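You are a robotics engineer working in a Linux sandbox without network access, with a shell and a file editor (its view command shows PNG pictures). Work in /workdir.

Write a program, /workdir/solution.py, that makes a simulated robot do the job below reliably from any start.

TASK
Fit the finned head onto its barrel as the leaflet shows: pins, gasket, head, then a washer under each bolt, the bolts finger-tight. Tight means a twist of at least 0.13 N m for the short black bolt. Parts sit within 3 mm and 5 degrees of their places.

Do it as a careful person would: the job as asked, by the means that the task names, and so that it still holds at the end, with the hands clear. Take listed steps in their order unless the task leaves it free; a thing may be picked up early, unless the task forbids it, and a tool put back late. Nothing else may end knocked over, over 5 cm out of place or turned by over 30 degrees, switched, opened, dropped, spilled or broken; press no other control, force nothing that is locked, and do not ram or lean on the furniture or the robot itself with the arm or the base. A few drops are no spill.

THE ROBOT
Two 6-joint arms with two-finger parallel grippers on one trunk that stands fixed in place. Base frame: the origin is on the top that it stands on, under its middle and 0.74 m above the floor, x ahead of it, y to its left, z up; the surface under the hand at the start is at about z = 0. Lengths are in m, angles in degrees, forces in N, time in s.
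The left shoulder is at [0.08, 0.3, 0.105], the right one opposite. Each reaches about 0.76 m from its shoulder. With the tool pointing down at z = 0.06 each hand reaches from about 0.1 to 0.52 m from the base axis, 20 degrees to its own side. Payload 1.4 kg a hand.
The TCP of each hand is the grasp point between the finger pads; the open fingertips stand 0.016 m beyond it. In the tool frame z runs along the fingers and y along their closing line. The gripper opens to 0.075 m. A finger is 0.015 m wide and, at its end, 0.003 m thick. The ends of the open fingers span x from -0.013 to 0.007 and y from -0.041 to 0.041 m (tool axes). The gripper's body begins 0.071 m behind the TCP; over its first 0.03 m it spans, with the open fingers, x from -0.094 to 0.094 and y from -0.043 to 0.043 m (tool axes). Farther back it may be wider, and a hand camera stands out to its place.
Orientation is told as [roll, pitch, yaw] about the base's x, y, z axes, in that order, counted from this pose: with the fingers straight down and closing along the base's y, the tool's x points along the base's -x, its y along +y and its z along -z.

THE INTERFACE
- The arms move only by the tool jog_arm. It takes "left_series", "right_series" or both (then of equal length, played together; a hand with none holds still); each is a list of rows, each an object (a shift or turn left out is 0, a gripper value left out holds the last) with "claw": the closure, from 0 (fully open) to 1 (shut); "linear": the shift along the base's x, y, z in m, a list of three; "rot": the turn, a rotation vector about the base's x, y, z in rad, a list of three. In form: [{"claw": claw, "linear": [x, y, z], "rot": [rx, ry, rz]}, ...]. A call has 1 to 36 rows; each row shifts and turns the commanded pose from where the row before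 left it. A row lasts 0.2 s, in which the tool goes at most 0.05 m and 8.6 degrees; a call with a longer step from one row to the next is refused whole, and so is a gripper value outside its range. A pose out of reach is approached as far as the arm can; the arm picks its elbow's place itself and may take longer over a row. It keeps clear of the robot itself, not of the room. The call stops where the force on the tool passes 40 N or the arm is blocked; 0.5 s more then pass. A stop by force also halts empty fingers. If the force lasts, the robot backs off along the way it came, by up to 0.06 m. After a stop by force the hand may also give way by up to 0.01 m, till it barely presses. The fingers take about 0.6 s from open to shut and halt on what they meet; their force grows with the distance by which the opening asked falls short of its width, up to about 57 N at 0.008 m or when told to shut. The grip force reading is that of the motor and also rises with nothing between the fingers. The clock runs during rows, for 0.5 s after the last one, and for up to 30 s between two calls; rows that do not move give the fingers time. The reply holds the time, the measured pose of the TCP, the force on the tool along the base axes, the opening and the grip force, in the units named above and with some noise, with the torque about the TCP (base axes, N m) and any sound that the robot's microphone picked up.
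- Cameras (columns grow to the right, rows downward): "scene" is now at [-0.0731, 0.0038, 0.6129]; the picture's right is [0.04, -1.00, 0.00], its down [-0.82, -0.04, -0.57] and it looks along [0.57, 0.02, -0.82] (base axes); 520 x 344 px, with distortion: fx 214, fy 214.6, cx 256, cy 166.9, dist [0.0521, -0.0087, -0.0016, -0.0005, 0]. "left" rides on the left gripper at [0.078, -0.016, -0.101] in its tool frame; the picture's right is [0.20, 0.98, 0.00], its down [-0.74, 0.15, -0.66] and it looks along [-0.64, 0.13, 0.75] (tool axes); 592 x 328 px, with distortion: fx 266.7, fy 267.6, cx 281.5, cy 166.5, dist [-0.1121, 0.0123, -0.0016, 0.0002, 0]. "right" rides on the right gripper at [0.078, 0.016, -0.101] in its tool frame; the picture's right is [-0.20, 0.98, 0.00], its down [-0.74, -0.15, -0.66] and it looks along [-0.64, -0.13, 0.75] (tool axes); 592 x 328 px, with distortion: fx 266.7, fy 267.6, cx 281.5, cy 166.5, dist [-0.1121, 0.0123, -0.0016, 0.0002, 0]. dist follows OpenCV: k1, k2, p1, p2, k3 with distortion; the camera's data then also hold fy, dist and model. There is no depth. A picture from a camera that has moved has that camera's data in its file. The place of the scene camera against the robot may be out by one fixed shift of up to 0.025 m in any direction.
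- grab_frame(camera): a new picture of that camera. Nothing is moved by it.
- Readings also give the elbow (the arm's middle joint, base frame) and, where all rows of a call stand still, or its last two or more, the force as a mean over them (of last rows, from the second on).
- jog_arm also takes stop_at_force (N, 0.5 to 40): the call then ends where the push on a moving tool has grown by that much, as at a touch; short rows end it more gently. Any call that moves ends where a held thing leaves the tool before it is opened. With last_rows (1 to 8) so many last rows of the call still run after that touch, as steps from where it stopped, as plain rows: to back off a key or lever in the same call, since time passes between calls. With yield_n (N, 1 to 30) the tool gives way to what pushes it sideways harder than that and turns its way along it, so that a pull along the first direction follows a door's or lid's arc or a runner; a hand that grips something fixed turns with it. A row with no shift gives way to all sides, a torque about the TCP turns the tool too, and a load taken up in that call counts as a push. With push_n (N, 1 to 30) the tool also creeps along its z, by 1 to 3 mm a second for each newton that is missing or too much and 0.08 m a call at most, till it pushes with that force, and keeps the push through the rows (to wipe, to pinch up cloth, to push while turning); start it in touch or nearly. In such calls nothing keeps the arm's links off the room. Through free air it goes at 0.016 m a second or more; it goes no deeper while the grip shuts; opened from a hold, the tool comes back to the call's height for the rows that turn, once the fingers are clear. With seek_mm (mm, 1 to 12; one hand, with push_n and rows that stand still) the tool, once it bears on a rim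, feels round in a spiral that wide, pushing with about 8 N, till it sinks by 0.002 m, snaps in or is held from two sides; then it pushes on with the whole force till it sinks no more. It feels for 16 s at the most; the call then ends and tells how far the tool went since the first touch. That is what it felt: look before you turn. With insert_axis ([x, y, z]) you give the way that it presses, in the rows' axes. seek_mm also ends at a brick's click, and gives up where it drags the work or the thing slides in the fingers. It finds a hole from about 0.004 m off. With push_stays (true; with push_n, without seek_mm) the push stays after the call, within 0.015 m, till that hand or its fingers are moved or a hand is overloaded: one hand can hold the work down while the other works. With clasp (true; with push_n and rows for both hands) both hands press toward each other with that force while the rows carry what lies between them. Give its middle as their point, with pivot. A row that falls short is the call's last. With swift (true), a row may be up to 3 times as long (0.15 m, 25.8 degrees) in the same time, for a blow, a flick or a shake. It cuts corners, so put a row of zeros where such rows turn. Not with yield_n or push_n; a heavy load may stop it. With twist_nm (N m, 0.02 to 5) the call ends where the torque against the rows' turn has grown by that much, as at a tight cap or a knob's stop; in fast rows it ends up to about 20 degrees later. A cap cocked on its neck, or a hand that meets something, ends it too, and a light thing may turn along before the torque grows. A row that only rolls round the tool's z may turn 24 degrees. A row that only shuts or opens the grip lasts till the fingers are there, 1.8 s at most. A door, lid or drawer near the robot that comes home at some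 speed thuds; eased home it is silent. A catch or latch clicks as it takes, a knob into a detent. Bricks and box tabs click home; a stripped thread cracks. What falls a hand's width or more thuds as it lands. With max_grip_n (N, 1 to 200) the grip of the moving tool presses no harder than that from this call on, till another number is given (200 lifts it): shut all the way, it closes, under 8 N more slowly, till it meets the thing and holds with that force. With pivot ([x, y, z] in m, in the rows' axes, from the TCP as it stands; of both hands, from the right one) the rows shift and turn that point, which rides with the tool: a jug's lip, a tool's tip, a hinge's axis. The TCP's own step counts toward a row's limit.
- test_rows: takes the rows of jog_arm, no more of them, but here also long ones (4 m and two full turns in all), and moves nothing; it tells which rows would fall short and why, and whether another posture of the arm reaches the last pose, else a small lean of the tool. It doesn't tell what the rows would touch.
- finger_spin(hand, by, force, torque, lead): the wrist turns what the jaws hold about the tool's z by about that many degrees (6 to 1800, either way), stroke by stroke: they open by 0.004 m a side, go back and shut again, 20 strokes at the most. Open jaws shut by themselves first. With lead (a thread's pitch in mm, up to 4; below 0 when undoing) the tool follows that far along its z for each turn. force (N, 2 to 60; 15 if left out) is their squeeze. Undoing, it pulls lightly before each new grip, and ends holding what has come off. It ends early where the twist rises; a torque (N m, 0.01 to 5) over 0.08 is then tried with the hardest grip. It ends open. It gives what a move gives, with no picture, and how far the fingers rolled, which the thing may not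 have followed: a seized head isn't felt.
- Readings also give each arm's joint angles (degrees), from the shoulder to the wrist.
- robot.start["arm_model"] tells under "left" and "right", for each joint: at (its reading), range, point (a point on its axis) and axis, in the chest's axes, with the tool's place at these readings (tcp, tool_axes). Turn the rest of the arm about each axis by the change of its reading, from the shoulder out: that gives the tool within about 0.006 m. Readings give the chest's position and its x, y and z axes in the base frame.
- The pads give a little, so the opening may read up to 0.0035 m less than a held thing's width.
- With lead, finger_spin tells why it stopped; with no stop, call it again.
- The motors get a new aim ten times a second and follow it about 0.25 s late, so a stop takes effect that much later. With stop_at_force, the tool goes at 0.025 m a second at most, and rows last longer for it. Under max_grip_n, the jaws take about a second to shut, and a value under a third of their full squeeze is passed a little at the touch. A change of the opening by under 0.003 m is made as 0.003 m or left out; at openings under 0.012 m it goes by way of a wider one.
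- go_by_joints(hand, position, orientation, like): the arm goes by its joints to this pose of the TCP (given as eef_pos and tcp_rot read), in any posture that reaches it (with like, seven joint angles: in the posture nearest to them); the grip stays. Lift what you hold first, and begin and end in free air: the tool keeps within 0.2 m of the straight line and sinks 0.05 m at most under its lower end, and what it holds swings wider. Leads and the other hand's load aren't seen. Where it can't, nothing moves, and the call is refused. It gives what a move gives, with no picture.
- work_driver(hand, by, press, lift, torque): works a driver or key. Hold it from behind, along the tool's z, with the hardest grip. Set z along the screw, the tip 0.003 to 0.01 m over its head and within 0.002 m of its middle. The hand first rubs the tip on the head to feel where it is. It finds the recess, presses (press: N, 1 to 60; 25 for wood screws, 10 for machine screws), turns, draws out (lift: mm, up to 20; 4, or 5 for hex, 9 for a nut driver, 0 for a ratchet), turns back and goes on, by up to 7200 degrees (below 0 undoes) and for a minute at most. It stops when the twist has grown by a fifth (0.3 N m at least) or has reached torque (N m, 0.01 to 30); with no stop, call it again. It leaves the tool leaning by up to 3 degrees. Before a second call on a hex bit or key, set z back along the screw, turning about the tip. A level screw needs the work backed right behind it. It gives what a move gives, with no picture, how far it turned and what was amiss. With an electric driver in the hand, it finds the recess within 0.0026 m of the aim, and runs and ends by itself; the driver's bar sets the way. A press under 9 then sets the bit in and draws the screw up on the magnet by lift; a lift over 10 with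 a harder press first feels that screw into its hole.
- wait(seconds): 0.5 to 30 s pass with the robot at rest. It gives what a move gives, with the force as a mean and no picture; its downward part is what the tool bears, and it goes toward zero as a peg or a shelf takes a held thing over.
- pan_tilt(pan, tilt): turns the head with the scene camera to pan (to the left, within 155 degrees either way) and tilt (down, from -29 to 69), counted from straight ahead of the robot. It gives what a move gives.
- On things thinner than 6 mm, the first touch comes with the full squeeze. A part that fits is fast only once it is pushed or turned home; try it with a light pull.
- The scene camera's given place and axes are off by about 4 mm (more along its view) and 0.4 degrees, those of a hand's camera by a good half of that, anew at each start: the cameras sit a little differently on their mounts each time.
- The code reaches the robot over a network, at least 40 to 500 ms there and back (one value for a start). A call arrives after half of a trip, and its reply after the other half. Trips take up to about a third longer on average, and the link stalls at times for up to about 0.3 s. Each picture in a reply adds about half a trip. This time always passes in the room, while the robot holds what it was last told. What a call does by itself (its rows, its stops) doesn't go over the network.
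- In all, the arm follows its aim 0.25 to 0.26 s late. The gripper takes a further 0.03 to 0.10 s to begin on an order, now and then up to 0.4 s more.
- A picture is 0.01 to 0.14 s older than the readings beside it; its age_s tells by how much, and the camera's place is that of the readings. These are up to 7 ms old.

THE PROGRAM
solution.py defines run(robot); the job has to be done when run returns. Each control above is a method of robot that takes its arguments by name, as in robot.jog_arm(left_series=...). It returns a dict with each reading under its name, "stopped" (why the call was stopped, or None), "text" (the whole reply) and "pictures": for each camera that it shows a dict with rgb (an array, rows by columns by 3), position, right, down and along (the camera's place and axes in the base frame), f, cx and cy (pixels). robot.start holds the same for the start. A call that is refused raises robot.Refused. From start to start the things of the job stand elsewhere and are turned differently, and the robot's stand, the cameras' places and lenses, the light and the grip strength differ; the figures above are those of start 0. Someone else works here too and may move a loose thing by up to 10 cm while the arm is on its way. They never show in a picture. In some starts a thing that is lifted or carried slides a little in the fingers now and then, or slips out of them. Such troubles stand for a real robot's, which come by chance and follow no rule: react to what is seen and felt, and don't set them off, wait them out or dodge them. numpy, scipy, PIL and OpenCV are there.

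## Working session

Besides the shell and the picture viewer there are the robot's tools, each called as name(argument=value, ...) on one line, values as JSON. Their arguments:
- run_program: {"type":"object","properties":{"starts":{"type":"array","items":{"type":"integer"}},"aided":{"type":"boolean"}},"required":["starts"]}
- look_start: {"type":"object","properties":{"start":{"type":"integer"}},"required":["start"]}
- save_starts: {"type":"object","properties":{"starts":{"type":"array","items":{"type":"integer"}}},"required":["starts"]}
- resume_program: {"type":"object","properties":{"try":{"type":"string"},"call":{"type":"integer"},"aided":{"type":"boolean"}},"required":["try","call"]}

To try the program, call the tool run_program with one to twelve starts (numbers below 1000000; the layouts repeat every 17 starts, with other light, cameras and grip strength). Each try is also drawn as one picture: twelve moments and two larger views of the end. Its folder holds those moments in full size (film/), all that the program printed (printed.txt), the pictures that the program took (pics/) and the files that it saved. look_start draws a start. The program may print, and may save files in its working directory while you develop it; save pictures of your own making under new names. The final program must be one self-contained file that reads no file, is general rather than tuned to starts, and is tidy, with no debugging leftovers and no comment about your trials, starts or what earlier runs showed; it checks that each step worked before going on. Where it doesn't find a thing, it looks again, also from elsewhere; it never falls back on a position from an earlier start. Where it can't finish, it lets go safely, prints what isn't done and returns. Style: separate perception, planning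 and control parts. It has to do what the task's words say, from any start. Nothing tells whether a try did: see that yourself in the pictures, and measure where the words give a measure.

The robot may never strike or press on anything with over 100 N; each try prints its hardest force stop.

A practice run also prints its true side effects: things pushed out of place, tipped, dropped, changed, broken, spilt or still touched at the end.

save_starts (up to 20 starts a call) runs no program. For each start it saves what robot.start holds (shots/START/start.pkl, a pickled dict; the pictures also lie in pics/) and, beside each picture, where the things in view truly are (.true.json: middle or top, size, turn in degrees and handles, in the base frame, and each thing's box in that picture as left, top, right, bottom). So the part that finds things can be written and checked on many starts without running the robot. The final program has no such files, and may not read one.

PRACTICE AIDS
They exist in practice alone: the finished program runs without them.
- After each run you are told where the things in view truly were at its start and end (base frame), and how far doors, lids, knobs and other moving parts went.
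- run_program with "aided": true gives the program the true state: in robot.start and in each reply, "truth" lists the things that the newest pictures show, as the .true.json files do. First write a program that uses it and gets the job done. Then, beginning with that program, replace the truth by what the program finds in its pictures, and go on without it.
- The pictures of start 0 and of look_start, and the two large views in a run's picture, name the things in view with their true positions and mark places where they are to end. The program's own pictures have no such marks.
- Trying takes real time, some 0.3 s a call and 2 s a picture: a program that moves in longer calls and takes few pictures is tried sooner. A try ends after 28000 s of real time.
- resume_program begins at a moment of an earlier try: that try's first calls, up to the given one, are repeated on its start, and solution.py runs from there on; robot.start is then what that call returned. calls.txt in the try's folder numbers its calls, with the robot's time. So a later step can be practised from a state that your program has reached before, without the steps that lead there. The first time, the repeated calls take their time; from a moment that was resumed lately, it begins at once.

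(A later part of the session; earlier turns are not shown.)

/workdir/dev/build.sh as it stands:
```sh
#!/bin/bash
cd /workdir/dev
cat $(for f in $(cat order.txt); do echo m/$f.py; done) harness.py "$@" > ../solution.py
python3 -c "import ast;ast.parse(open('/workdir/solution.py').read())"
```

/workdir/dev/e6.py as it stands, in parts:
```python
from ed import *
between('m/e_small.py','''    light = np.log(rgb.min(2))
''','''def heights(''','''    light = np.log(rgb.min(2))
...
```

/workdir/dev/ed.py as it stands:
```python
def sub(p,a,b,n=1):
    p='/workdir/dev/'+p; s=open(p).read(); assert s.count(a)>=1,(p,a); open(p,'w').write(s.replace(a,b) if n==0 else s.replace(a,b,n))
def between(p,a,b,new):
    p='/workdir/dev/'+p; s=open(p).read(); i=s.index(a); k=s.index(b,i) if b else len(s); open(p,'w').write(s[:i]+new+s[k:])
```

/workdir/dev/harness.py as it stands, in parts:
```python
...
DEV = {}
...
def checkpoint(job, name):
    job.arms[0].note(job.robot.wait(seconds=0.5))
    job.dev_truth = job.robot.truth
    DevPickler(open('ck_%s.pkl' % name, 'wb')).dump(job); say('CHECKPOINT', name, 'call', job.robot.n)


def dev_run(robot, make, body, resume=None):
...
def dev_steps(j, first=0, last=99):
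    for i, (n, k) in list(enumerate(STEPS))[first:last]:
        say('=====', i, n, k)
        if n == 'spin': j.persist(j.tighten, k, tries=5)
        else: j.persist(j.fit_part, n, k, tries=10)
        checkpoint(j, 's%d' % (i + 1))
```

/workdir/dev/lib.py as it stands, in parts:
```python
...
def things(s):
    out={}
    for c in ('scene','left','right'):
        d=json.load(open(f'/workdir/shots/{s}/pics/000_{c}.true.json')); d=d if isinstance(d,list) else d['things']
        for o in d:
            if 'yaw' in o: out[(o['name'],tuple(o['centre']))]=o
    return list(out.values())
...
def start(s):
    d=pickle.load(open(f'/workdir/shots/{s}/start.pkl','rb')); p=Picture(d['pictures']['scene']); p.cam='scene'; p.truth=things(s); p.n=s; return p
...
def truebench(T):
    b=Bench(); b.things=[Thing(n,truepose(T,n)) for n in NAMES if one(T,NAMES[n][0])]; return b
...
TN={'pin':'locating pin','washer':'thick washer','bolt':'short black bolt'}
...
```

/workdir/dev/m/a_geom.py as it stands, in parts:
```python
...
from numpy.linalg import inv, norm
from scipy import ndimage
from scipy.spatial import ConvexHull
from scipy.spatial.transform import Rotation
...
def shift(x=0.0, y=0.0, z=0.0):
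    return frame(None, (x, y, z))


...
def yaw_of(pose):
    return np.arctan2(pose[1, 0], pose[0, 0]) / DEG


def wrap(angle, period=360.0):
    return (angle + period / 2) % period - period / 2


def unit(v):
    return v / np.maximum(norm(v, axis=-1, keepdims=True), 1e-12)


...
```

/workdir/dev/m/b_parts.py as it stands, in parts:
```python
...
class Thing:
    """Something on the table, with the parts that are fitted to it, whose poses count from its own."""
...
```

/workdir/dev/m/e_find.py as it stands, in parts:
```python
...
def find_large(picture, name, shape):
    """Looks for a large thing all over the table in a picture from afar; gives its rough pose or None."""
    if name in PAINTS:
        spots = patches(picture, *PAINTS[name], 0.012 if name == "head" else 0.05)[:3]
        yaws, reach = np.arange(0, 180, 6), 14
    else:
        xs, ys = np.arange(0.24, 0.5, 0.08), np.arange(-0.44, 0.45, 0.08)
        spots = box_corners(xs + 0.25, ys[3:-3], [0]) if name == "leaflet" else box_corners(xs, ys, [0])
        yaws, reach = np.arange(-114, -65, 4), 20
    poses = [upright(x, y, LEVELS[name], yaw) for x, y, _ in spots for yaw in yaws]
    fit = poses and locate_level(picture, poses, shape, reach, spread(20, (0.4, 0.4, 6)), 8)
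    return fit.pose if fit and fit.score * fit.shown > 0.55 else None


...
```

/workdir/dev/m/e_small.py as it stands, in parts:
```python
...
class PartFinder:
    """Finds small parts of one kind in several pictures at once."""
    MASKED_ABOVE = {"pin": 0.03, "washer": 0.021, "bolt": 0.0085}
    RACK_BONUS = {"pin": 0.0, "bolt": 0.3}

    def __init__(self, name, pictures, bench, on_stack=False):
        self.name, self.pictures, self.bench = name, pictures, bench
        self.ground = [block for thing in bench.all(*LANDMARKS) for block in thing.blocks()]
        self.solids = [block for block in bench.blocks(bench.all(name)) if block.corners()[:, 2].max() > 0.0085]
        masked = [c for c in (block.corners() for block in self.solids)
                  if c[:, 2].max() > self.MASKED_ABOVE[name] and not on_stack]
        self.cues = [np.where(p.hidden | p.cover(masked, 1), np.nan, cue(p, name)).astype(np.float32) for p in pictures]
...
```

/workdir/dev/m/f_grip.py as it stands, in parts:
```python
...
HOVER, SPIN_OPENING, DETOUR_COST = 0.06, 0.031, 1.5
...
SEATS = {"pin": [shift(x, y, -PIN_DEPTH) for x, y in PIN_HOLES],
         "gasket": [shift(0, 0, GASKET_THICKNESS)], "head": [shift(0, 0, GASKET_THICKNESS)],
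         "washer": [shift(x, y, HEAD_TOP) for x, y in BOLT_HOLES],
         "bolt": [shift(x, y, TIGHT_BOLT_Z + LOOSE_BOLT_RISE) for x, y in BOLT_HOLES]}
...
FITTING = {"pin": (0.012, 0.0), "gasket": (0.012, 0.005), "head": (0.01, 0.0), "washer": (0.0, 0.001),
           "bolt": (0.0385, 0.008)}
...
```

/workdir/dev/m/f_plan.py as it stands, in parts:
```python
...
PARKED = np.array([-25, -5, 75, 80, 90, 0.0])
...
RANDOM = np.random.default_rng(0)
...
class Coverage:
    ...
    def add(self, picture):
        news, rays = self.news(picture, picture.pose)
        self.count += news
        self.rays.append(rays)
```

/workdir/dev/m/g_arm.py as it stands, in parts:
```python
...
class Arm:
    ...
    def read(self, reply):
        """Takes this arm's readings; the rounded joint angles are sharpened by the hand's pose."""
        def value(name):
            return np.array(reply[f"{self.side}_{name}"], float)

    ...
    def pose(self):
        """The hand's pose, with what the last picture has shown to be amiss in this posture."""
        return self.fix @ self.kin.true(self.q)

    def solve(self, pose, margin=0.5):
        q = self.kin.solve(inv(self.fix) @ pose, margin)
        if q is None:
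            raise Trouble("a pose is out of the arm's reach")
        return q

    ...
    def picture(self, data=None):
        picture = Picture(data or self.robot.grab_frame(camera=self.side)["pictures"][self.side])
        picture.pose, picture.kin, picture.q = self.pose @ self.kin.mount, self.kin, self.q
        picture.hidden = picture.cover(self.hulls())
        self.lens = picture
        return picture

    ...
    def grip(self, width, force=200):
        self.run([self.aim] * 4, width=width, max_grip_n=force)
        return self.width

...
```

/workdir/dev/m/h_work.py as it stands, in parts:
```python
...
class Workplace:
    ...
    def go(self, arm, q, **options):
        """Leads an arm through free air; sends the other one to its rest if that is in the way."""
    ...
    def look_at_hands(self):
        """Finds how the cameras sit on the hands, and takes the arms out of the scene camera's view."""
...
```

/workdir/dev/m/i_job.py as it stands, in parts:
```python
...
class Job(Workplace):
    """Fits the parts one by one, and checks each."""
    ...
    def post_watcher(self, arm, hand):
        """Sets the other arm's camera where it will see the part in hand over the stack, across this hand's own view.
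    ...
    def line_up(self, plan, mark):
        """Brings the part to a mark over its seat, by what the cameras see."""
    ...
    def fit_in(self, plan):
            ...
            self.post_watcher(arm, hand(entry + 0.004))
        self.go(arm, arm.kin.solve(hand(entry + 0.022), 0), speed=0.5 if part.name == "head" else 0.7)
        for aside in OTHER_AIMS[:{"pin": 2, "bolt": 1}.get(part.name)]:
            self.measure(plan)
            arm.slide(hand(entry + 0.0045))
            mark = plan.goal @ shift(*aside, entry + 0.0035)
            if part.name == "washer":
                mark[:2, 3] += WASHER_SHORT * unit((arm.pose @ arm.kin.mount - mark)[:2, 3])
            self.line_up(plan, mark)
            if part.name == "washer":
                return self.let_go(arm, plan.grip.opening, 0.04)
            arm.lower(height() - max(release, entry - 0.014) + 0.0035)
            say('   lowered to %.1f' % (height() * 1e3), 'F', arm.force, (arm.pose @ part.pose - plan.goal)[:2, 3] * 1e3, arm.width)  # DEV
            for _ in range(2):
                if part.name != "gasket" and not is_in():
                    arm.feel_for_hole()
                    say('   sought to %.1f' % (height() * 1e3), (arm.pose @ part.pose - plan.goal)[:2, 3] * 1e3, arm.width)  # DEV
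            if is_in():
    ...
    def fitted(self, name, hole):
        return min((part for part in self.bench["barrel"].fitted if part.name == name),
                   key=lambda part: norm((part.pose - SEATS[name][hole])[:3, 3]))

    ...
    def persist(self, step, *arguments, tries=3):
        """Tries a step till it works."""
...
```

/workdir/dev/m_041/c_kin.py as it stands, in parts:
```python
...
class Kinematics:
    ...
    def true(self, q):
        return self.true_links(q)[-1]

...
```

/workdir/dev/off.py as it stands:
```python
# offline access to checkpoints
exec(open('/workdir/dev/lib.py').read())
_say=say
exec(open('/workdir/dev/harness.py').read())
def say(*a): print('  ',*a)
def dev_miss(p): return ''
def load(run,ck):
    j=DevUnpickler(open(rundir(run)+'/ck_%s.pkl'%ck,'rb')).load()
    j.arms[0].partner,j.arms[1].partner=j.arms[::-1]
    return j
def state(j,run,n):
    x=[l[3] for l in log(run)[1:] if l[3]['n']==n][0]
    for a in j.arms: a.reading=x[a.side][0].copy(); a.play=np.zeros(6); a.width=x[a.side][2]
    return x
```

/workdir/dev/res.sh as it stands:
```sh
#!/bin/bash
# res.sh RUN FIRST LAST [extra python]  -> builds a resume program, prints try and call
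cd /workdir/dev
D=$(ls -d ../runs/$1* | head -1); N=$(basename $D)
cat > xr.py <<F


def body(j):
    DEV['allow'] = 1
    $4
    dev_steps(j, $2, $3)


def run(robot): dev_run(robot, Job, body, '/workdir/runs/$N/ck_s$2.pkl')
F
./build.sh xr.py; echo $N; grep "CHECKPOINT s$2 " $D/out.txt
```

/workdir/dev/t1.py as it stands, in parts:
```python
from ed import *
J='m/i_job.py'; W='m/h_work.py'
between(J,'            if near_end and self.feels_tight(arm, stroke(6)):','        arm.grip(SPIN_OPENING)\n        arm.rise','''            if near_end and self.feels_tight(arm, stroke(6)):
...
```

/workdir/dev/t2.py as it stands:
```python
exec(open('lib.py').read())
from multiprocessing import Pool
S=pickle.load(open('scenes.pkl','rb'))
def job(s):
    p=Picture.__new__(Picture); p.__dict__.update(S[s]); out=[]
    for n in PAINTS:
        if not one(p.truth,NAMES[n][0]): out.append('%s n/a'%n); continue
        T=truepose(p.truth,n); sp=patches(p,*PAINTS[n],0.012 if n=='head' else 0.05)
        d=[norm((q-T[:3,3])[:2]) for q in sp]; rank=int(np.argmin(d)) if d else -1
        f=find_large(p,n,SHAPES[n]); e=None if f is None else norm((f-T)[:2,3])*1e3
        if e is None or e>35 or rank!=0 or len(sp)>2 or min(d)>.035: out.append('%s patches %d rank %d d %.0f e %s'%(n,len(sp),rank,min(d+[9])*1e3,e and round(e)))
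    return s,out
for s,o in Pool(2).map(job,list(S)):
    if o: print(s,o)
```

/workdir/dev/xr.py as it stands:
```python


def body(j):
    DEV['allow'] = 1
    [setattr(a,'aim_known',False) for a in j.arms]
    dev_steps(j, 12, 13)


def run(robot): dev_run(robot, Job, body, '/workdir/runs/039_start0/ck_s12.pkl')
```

```bash
cd /workdir/dev; python3 - <<'E'
from ed import *
sub('m/e_find.py','yaws, reach = np.arange(0, 180, 6), 14','yaws = np.arange(0, 180, 6)')
sub('m/e_find.py','yaws, reach = np.arange(-114, -65, 4), 20','yaws = np.arange(-114, -65, 4)')
sub('m/e_find.py','poses, shape, reach, spread','poses, shape, 20, spread')
E
python3 t2.py; cat > p3.py <<'E'
# planner sweep: gasket & head over all layouts, with watcher feasibility
exec(open('off.py').read())
from multiprocessing import Pool
def say(*a): pass
class Stop(Exception): pass
def mk(s):
    T=things(s); R=type('R',(),{'start':pickle.load(open(f'/workdir/shots/{s}/start.pkl','rb'))}); j=Job(R); j.bench=truebench(T)
    for a in j.arms: a.lens=a.picture(R.start['pictures'][a.side]); a.reading=PARKED.copy(); a.width=.03
    for o in T:
        for n in TN:
            if o['name']==TN[n] and n=='bolt' and abs(o['tilt'])<10: j.bench.things.append(Thing(n,shift(*o['centre'])@shift(0,0,-.029)))
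    return j
def watcher(j,plan,part):
    arm=plan.arm; arm.part=Thing(part.name,plan.held); arm.width=plan.grip.width; arm.reading=arm.kin.solve(shift(0,0,HOVER)@plan.start@plan.grip.pose,0); res=[]
    def travel(a):
        def f(way,**k): a.reading=way[-1].copy(); res.append(a.side[0])
        return f
    for a in j.arms: a.travel=travel(a)
    def ap(a,*x):
        cam=a.kin.true(a.q)@a.kin.mount; p=copy.copy(a.lens); p.pose=cam; res.append('d%.2f'%norm(cam[:3,3]-j.bench['barrel'].pose[:3,3])); return p,True
    j.aligned_picture=ap; j.watching_from=None; hand=shift(0,0,FITTING[part.name][0]+.004)@plan.goal@plan.grip.pose
    try:
        j.post_watcher(arm,hand); w=j.watching_from is not None
        j.go(arm,arm.kin.solve(shift(0,0,.018)@hand,0))
    except Trouble as e: res.append(str(e))
    arm.part=None
    for a in j.arms: a.reading=PARKED.copy()
    return res
def job(s):
    j=mk(s); out=[]; b=j.bench['barrel']; b.fitted=[Thing('pin',p) for p in SEATS['pin']]
    for n in ('gasket','head'):
        t=time.time()
        try:
            part,plan=j.plan(n,SEATS[n][0],[]); o='%s %s %.1f'%(n,plan.arm.side,plan.cost)
            if plan.is_detour:
                o+=' detour %.0f'%wrap(yaw_of(plan.goal)-yaw_of(plan.start)); part.pose=plan.goal; part,plan=j.plan(n,SEATS[n][0],[]); o+=' then %s %.1f %s'%(plan.arm.side,plan.cost,plan.is_detour)
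            j.bench.things.remove(part); o+=' '+str(watcher(j,plan,part))
        except Trouble as e: o='%s %s'%(n,e)
        out.append(o+' %.0fs'%(time.time()-t)); b.fitted.append(Thing(n,SEATS[n][0]))
    return s,np.r_[b.pose[:2,3],yaw_of(b.pose)],out
if __name__=='__main__':
  for r in Pool(2).imap(job,range(17)): print(*r)
E
time python3 p3.py
```

```text
0 ['gasket patches 2 rank 1 d 17 e 19']
13 ['barrel patches 1 rank 0 d 36 e 18']
30 ['barrel patches 1 rank 0 d 43 e 9']
47 ['gasket patches 2 rank 1 d 10 e 14']
0 [   0.32    0.06 -163.  ] ["gasket left 0.3 ['r', 'd0.33', 'l'] 2s", "head right 0.2 ['l', 'd0.34', 'r'] 2s"]
1 [  0.33  -0.02 143.  ] ["gasket left 0.8 ['r', 'd0.31', 'l'] 2s", "head right 0.9 ['l', 'd0.32', 'r'] 2s"]
2 [  0.35   0.07 -68.  ] ["gasket left 0.4 ['r', 'd0.30', 'l'] 2s", "head right 0.4 ['l', 'd0.34', 'r'] 1s"]
3 [  0.22   0.12 164.  ] ["gasket left 0.4 ['r', 'd0.37', 'l'] 1s", "head left 0.5 ['l', 'r', 'd0.33', 'l'] 3s"]
4 [   0.34    0.03 -178.  ] ["gasket left 0.7 ['r', 'd0.34', 'l'] 2s", "head right 0.5 ['l', 'd0.34', 'r'] 2s"]
5 [   0.32    0.07 -106.  ] ["gasket left 0.3 ['r', 'd0.29', 'l'] 2s", "head right 0.1 ['l', 'd0.34', 'r'] 2s"]
6 [  0.36   0.02 -90.  ] ["gasket left 0.7 ['r', 'd0.29', 'l'] 2s", "head right 0.5 ['l', 'd0.33', 'r'] 2s"]
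7 [ 0.28  0.07 18.  ] ["gasket left 0.6 ['r', 'd0.32', 'l'] 2s", "head right 0.5 ['l', 'd0.31', 'r'] 2s"]
8 [ 0.24  0.06 97.  ] ["gasket left 0.5 ['r', 'd0.33', 'l'] 2s", "head right 0.5 ['l', 'd0.33', 'r'] 2s"]
9 [  0.29   0.07 112.  ] ["gasket left 0.4 ['r', 'd0.32', 'l'] 2s", "head right 2.1 detour 90 then right 0.4 False ['l', 'd0.30', 'r'] 5s"]
10 [  0.31   0.07 -90.  ] ["gasket left 0.4 ['r', 'd0.31', 'l'] 2s", "head right 0.3 ['l', 'd0.34', 'r'] 2s"]
11 [  0.29   0.02 158.  ] ["gasket left 0.4 ['r', 'd0.33', 'l'] 2s", "head right 0.5 ['l', 'd0.37', 'r'] 2s"]
12 [  0.36   0.04 -83.  ] ["gasket left 0.7 ['r', 'd0.31', 'l'] 2s", "head right 0.1 ['l', 'd0.37', 'r'] 2s"]
13 [0.32 0.01 3.  ] ["gasket left 0.6 ['r', 'd0.29', 'l'] 2s", "head right 0.4 ['l', 'd0.37', 'r'] 2s"]
14 [  0.41   0.09 -91.  ] ["gasket left 0.7 ['r', 'd0.34', 'l'] 2s", "head right 0.5 ['l', 'd0.39', 'r'] 2s"]
15 [  0.33  -0.03 -74.  ] ["gasket left 0.8 ['r', 'd0.35', 'l'] 2s", "head right 0.5 ['l', 'd0.37', 'r'] 2s"]
16 [ 0.33  0.1  88.  ] ["gasket left 0.5 ['r', 'd0.35', 'l'] 2s", "head right 0.4 ['l', 'd0.37', 'r'] 2s"]
real	0m33.790s
user	1m6.708s
sys	0m0.085s
```

```bash
cd /workdir/dev; python3 -m pyflakes --version 2>/dev/null; ./res.sh 041_start43 2 5
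```

```text
041_start43
[109 237s c33] CHECKPOINT s2 call 109
```

resume_program(try="041_start43", call=109, aided=true)

```text
start 43: the program ran to its end; ended at 437 s after 105 calls; force stops 0; side effects: none; picture: runs/043_start43/film.png
truly, at the start (base frame, m): finned cylinder barrel middle [0.289, 0.075, 0.045], turned 112.0 degrees; locating pin middle [0.347, 0.345, 0.02], turned 155.0 degrees; copper head gasket middle [0.26, 0.382, 0.023], turned -89.0 degrees; finned cylinder head middle [0.248, -0.136, 0.036], turned -90.0 degrees; thick washer middle [0.213, -0.247, 0.018], turned -90.0 degrees; thick washer middle [0.213, -0.297, 0.018], turned -90.0 degrees; thick washer middle [0.273, -0.247, 0.018], turned -90.0 degrees; thick washer middle [0.273, -0.297, 0.018], turned -90.0 degrees; short black bolt middle [0.343, -0.116, 0.037], turned -90.0 degrees; short black bolt middle [0.34, -0.34, 0.008], turned -117.0 degrees; short black bolt middle [0.343, -0.216, 0.037], turned -90.0 degrees; short black bolt middle [0.322, -0.297, 0.016], turned -141.0 degrees; gasket board middle [0.259, 0.347, 0.011], turned -89.0 degrees; bolt board middle [0.268, -0.191, 0.019], turned -90.0 degrees; leaflet middle [0.511, 0.012, 0.133], turned -87.0 degrees; white wiping cloth middle [0.204, -0.623, 0.018], its own corners [[0.245, -0.707, 0.001], [0.168, -0.67, 0.001], [0.157, -0.623, 0.001], [0.24, -0.493, 0.001]], 30% lying open
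truly, at the end (base frame, m): finned cylinder barrel middle [0.289, 0.075, 0.045], turned 112.0 degrees; copper head gasket middle [0.3, 0.079, 0.091], turned 112.0 degrees; finned cylinder head middle [0.29, 0.076, 0.12], turned 112.0 degrees; thick washer middle [0.213, -0.247, 0.018], turned -90.0 degrees; thick washer middle [0.213, -0.297, 0.018], turned -90.0 degrees; thick washer middle [0.273, -0.247, 0.018], turned -90.0 degrees; thick washer middle [0.273, -0.297, 0.018], turned -90.0 degrees; short black bolt middle [0.343, -0.116, 0.037], turned -90.0 degrees; short black bolt middle [0.34, -0.34, 0.008], turned -117.0 degrees; short black bolt middle [0.343, -0.216, 0.037], turned -90.0 degrees; short black bolt middle [0.322, -0.297, 0.016], turned -141.0 degrees; bolt board middle [0.268, -0.191, 0.019], turned -90.0 degrees; gasket board middle [0.259, 0.347, 0.011], turned -89.0 degrees; white wiping cloth middle [0.204, -0.623, 0.018], its own corners [[0.245, -0.707, 0.001], [0.168, -0.67, 0.001], [0.157, -0.623, 0.001], [0.24, -0.493, 0.001]], 30% lying open; leaflet middle [0.511, 0.012, 0.133], turned -87.0 degrees; orange wiping cloth middle [-0.035, -0.596, 0.015], its own corners [[-0.079, -0.717, 0.01], [-0.041, -0.639, 0.001], [0.03, -0.493, 0.001], [0.06, -0.615, 0.001]], 32% lying open
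```

```bash
cd /workdir/dev; cut -c1-150 ../runs/043*/out.txt | tail -62
```

```text
[123 271s c2]    measure gasket score 0.68 shown 0.83 [-0.84  0.04 -0.45 -0.1  -0.56  0.11] {vs true [ 0.  -0.9  0.5] tilt 0}
[133 284s c3]    own fit 0.76 0.72 [ 0.22  0.03  0.14  0.12 -0.09  0.15]
[133 284s c3]    measure gasket score 0.74 shown 0.83 [-0.1   0.62 -0.42  0.07 -0.32  0.12] {vs true [-0.9  0.1  0.3] tilt 1}
[133 284s c3]    miss [ 1.03 -0.95  0.08 -0.07 -0.71 -0.26] {vs true [-0.9  0.1  0.3] tilt 1}
[140 292s c3]    own fit 0.76 0.72 [ 0.14  0.13  0.17  0.08 -0.07  0.03]
[140 292s c3]    measure gasket score 0.71 shown 0.83 [-0.16  0.24 -0.81 -0.06 -0.32  0.21] {vs true [-0.8  0.7  0.6] tilt 0}
[140 292s c3]    miss [ 0.02 -0.56 -0.12 -0.12 -0.43 -0.14] {vs true [-0.8  0.7  0.6] tilt 0}
[141 294s c3]    lowered to 5.7 F [-0.6  1.2  2.3] [0.19 0.54] 0.0256
[146 300s c3]    inspect gasket score 0.68 shown 1.00 [ 0.18 -0.81 -0.25  0.82  0.46  0.01] {vs true [-0.6 -0.7 -0.3] tilt 0}
[147 302s c3] CHECKPOINT s3 call 147
[147 302s c3] ===== 3 head 0
[147 302s c5] PLAN head right cost 2.1 detour at [ 249.77 -141.     35.7 ] tilt 15 -> 15
[149 312s c5]    look head score 0.86 shown 0.92 [-1.84  0.4   0.53 -0.09 -0.53 -0.4 ]
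[151 314s c6]    look head score 0.80 shown 0.90 [ 1.54 -0.36 -0.55  0.25  0.25  0.55]
[153 318s c6]    at grip [ 0.   -0.01 -0.77 -0.28  0.56  0.3 ] F [ 0.4 -0.3 -1.2]
[154 320s c6]    gripped 0.0273
[164 347s c6] PLAN head right cost 0.3  at [ 249.02 -141.71   35.7 ] tilt 25 -> 25
[166 353s c6]    look head score 0.86 shown 0.81 [-0.24 -0.51 -0.49 -0.47 -0.12 -0.46]
[168 355s c6]    look head score 0.76 shown 0.87 [ 0.17  0.27 -0.19 -0.21 -0.09 -0.18]
[172 362s c6]    at grip [-0.35 -0.52 -0.51 -0.21  0.85  0.22] F [-1.9 -0.5 -0.1]
[173 364s c6]    gripped 0.0273
[176 374s c8]    register 1 249 score 0.79 [-0.23  0.46 -3.24 -0.4   0.41 -0.18]
[176 374s c8]    view merit 1.35 sight [ 0.21 -0.22 -0.12]
[180 384s c8]    own fit 0.72 0.88 [ 0.14  1.05  0.57  0.41 -0.65  0.02]
[180 384s c8]    measure head score 0.87 shown 0.72 [-0.35 -0.09  0.65  0.1  -0.28 -0.01] {vs true [-0.8 -1.3  0.8] tilt 1}
[193 402s c8]    own fit 0.70 0.88 [-0.13  0.11  0.13 -0.   -0.01  0.04]
[193 402s c8]    measure head score 0.86 shown 0.79 [-0.33  0.34 -0.47  0.1  -0.14  0.06] {vs true [-0.2 -0.8  1.2] tilt 3}
[193 402s c8]    miss [ 0.16 -0.13  3.31  2.12 -1.89 -0.07] {vs true [-0.2 -0.8  1.2] tilt 3}
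[205 417s c8]    own fit 0.71 0.88 [ 0.27 -0.1  -0.26  0.1  -0.07  0.02]
[205 417s c8]    measure head score 0.89 shown 0.80 [-0.5   0.47  0.26  0.02 -0.1   0.09] {vs true [-0.9 -0.1  1. ] tilt 0}
[205 417s c8]    miss [ 0.02 -0.02 -1.5  -0.26 -0.28 -0.09] {vs true [-0.9 -0.1  1. ] tilt 0}
[206 420s c8]    lowered to 2.2 F [-2.1 -3.1 -2.9] [-0.01 -0.17] 0.0271
[211 426s c9]    inspect head score 0.87 shown 1.00 [ 0.57 -0.3   0.35  0.51  0.34  0.04] {vs true [-0.3 -1.5  0.3] tilt 0}
[212 428s c9] CHECKPOINT s4 call 212
[212 428s c9] ===== 4 washer 0
[212 428s c12] PLAN washer right cost 1.2  at [ 274.11 -302.48   18.11] tilt 16 -> 16
Traceback (most recent call last):
  File "solution.py", line 2678, in dev_run
    try: body(job)
         ~~~~^^^^^
  File "solution.py", line 2716, in body
    dev_steps(j, 2, 5)
    ~~~~~~~~~^^^^^^^^^
  File "solution.py", line 2709, in dev_steps
    else: j.persist(j.fit_part, n, k, tries=10)
          ~~~~~~~~~^^^^^^^^^^^^^^^^^^^^^^^^^^^^
  File "solution.py", line 2583, in persist
    return step(*arguments)
  File "solution.py", line 2502, in fit_part
    plan = self.fetch(name, self.aim_for(name, hole), tried)
  File "solution.py", line 2285, in fetch
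    if self.approach(part, plan):
       ~~~~~~~~~~~~~^^^^^^^^^^^^
  File "solution.py", line 2211, in approach
    pose = self.look_again(part, pictures)
  File "solution.py", line 2195, in look_again
    found = PartFinder(part.name, pictures, self.bench, self.is_on_stack(part)).confirm(part.pose)
  File "solution.py", line 1002, in confirm
    first = self.fit(pose, self.RACK_BONUS[self.name] * is_racked)
                           ~~~~~~~~~~~~~~~^^^^^^^^^^^
KeyError: 'washer'
[214 437s c12] end; real 315 s
```

```bash
cd /workdir/dev; python3 - <<'E'
from ed import *
sub('m/e_small.py','RACK_BONUS = {"pin": 0.0, "bolt": 0.3}','RACK_BONUS = {"pin": 0.0, "washer": 0.0, "bolt": 0.3}')
E
cat > lint.py <<'E'
import ast,sys,builtins,symtable,collections,re
src=open(sys.argv[1]).read(); top=symtable.symtable(src,'s','exec'); G={s.get_name() for s in top.get_symbols() if s.is_assigned() or s.is_imported() or s.is_namespace()}
used=set()
def walk(t):
    for s in t.get_symbols():
        if s.is_referenced() and (s.is_global() or t is top):
            used.add(s.get_name())
            if s.get_name() not in G and not hasattr(builtins,s.get_name()): print('undefined',s.get_name(),t.get_name(),t.get_lineno())
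        if t.get_type()=='function' and s.is_local() and s.is_assigned() and not s.is_referenced() and s.get_name()!='_' and not any(s.get_name() in [x.get_name() for x in c.get_symbols()] for c in t.get_children()): print('unused local',s.get_name(),t.get_name())
    for c in t.get_children(): walk(c)
walk(top); print('unused globals',G-used)
T=ast.parse(src); attrs=collections.Counter(n.attr for n in ast.walk(T) if isinstance(n,ast.Attribute) and isinstance(n.ctx,ast.Load))
stores={n.attr for n in ast.walk(T) if isinstance(n,ast.Attribute) and isinstance(n.ctx,ast.Store)}
meths={f.name for c in T.body if isinstance(c,ast.ClassDef) for f in c.body if isinstance(f,ast.FunctionDef)}
cattrs={t.id for c in T.body if isinstance(c,ast.ClassDef) for f in c.body if isinstance(f,ast.Assign) for t in f.targets if isinstance(t,ast.Name)}
print('unused methods',[m for m in meths if not attrs[m] and not m.startswith('__')],'unread attrs',[a for a in stores if not attrs[a]])
print('unknown self attrs',{n.attr for n in ast.walk(T) if isinstance(n,ast.Attribute) and isinstance(n.value,ast.Name) and n.value.id in('self','arm','job','plan','part','thing','grip') and n.attr not in stores|meths|cattrs})
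E
cat > final.sh <<'E'
#!/bin/bash
cd /workdir/dev
cat $(for f in $(cat order.txt); do echo m/$f.py; done) | grep -v '# DEV$' > ${1:-final.py}
E
chmod +x final.sh; ./final.sh; python3 lint.py final.py; wc -l final.py
```

```text
unused local a edge_directions
unused local b edge_directions
unused local yaws find_large
unused local masked __init__
unused local board in_rack
unused local point fit
unused local down fit_slipped
unused local outline fit_on_stack
unused local leeway fit_on_stack
unused local local sensitivity
unused local point passes
unused local body side_grips
unused local room spinning
unused local step slide
unused local deck calibrate
unused local poses survey
unused local goal plan
unused local cost plan_strokes
unused globals {'run', 'wrap', 'ndimage', 'TIGHT_BOLT_Z'}
unused methods [] unread attrs []
unknown self attrs set()
2590 final.py
```

```bash
cd /workdir/dev; python3 - <<'E'
from ed import *
sub('m/i_job.py','''            self.line_up(plan, mark)
''','''                mark[:2, 3] += DEV.get('off', 0) * unit(RANDOM.normal(size=2)) * (len(self.tried.get(("washer", len(self.bench["barrel"].fitted) - 4), [])) < 2)  # DEV
            self.line_up(plan, mark)
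''')
sub('m/a_geom.py','from scipy import ndimage\n','')
E
cat > x13.py <<'E'


def body(j):
    DEV['max_calls'] = 1250; DEV['allow'] = 9
    DEV['off'] = 0.0022 * (int(j.robot.start['left_eef_pos'][2] * 1e4 + j.robot.start['right_eef_pos'][2] * 1e4) % 3 == 0); say('OFF', DEV['off'])
    try:
        j.look_at_hands(); j.persist(j.survey); checkpoint(j, 's0'); dev_steps(j)
    except (Trouble, Failure) as e: say('GAVE UP', e)
    j.persist(j.clear_hands)


def run(robot): dev_run(robot, Job, body)
E
./res.sh 043_start43 4 5 "DEV['off'] = 0.004; DEV['allow'] = 3"
```

```text
043_start43
[212 428s c9] CHECKPOINT s4 call 212
```

resume_program(try="043_start43", call=212, aided=true)

```text
start 43: the program ran to its end; ended at 540 s after 58 calls; force stops 0; side effects: none; picture: runs/044_start43/film.png
truly, at the start (base frame, m): finned cylinder barrel middle [0.289, 0.075, 0.045], turned 112.0 degrees; locating pin middle [0.347, 0.345, 0.02], turned 155.0 degrees; copper head gasket middle [0.26, 0.382, 0.023], turned -89.0 degrees; finned cylinder head middle [0.248, -0.136, 0.036], turned -90.0 degrees; thick washer middle [0.213, -0.247, 0.018], turned -90.0 degrees; thick washer middle [0.213, -0.297, 0.018], turned -90.0 degrees; thick washer middle [0.273, -0.247, 0.018], turned -90.0 degrees; thick washer middle [0.273, -0.297, 0.018], turned -90.0 degrees; short black bolt middle [0.343, -0.116, 0.037], turned -90.0 degrees; short black bolt middle [0.34, -0.34, 0.008], turned -117.0 degrees; short black bolt middle [0.343, -0.216, 0.037], turned -90.0 degrees; short black bolt middle [0.322, -0.297, 0.016], turned -141.0 degrees; gasket board middle [0.259, 0.347, 0.011], turned -89.0 degrees; bolt board middle [0.268, -0.191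, 0.019], turned -90.0 degrees; leaflet middle [0.511, 0.012, 0.133], turned -87.0 degrees; white wiping cloth middle [0.204, -0.623, 0.018], its own corners [[0.245, -0.707, 0.001], [0.168, -0.67, 0.001], [0.157, -0.623, 0.001], [0.24, -0.493, 0.001]], 30% lying open
truly, at the end (base frame, m): finned cylinder barrel middle [0.289, 0.075, 0.045], turned 112.0 degrees; copper head gasket middle [0.3, 0.08, 0.091], turned 112.0 degrees; finned cylinder head middle [0.289, 0.076, 0.12], turned 112.0 degrees; thick washer middle [0.213, -0.247, 0.018], turned -90.0 degrees; thick washer middle [0.213, -0.297, 0.018], turned -90.0 degrees; thick washer middle [0.273, -0.247, 0.018], turned -90.0 degrees; thick washer middle [0.243, 0.099, 0.126], turned -26.0 degrees; short black bolt middle [0.343, -0.116, 0.037], turned -90.0 degrees; short black bolt middle [0.34, -0.34, 0.008], turned -117.0 degrees; short black bolt middle [0.343, -0.216, 0.037], turned -90.0 degrees; short black bolt middle [0.322, -0.297, 0.016], turned -141.0 degrees; leaflet middle [0.511, 0.012, 0.133], turned -87.0 degrees; gasket board middle [0.259, 0.347, 0.011], turned -89.0 degrees; bolt board middle [0.268, -0.191, 0.019], turned -90.0 degrees; white wiping cloth middle [0.204, -0.623, 0.018], its own corners [[0.245, -0.707, 0.001], [0.168, -0.67, 0.001], [0.157, -0.623, 0.001], [0.24, -0.493, 0.001]], 30% lying open
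```

```bash
cd /workdir/dev; cut -c1-140 ../runs/044*/out.txt | tail -40
```

```text
[212 0s c0] ===== 4 washer 0
[212 0s c4] PLAN washer right cost 1.2  at [ 274.11 -302.48   18.11] tilt 16 -> 16
[214 437s c4]    confirm 0.92 [ 0.07  0.22 -0.04] {vs true [-1.7 -0.9  0. ] tilt 0}
[216 439s c4]    confirm 1.13 [-0.09  0.01  0.27] {vs true [-1.8 -0.9  0.3] tilt 0}
[220 446s c4]    at grip [ 0.16  0.54  0.79 -0.11  0.05  0.31] F [-0.2  0.2 -0.2]
[221 448s c4]    gripped 0.0217
[225 462s c4]    measure washer score 0.77 shown 0.65 [ 0.24  0.5  -0.02  0.32  0.48 -0.02] {vs true [-0.4 -1.   0.6] tilt 2}
[233 473s c4]    measure washer score 0.83 shown 0.65 [ 0.14  0.39  0.08  0.4   0.19 -0.02] {vs true [-0.9 -1.5  0.7] tilt 2}
[233 473s c4]    miss [ 0.53  1.69  0.78  1.35 -0.13 -2.69] {vs true [-0.9 -1.5  0.7] tilt 2}
[235 475s c4]    measure washer score 0.85 shown 0.65 [ 0.12  0.46  0.12  0.43  0.12 -0.02] {vs true [-1.6 -0.9  0.9] tilt 2}
[235 475s c4]    miss [ 0.3   0.08 -0.43  0.91 -0.11 -2.19] {vs true [-1.6 -0.9  0.9] tilt 2}
[239 480s c4]    inspect washer score 0.85 shown 1.00 [ 2.8  -2.55  0.01  0.11 -0.04  0.  ] {vs true [-0.9 -0.   0. ] tilt 0}
[242 493s c6]    view merit 3.02 sight [ 0.12  0.   -0.1 ]
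[244 498s c7]    view merit 4.97 sight [-0.01 -0.12 -0.11]
[244 498s c7]    inspect washer score 0.88 shown 1.00 [ 2.82 -2.78 -0.05 -0.07 -0.09  0.  ] {vs true [-0.9 -0.3 -0.1] tilt 0}
trying again, because the washer isn't on its seat
   at [('persist', 2583), ('fit_part', 2505)]
[244 498s c7] PLAN washer left cost 2.9  at [249.09  90.6  125.98] tilt 16 -> 16
[246 503s c7]    confirm 0.85 [-0.1   0.01  0.24] {vs true [-1.  -0.2  0.2] tilt 0}
[248 506s c7]    confirm 1.02 [ 0.   -0.06 -0.14] {vs true [-1.  -0.3  0. ] tilt 0}
[255 517s c7]    at grip [-0.4   0.69 -0.05  0.53 -0.09 -0.11] F [-1.   1.5 -1.1]
[256 519s c7]    gripped 0.0217
[259 524s c7]    measure washer score 0.76 shown 0.74 [-0.43  0.18 -0.07 -0.11  0.48 -0.02] {vs true [-0.1 -1.3 -0.4] tilt 1}
[265 533s c8]    measure washer score 0.87 shown 0.74 [-0.59  0.37 -0.03  0.14  0.34 -0.04] {vs true [-0.7 -1.4 -0.2] tilt 1}
[265 533s c8]    miss [ 0.45  0.24 -0.27 -0.54 -0.13  0.03] {vs true [-0.7 -1.4 -0.2] tilt 1}
[269 539s c8]    inspect washer score 0.71 shown 1.00 [-0.96  0.25 -0.   -0.06 -0.04  0.  ] {vs true [-0.7 -1.3 -0. ] tilt 0}
[270 540s c8] CHECKPOINT s5 call 270
[270 540s c8] end; real 126 s
```

```bash
cd /workdir/dev; ./build.sh x13.py
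```

```text
(no output)
```

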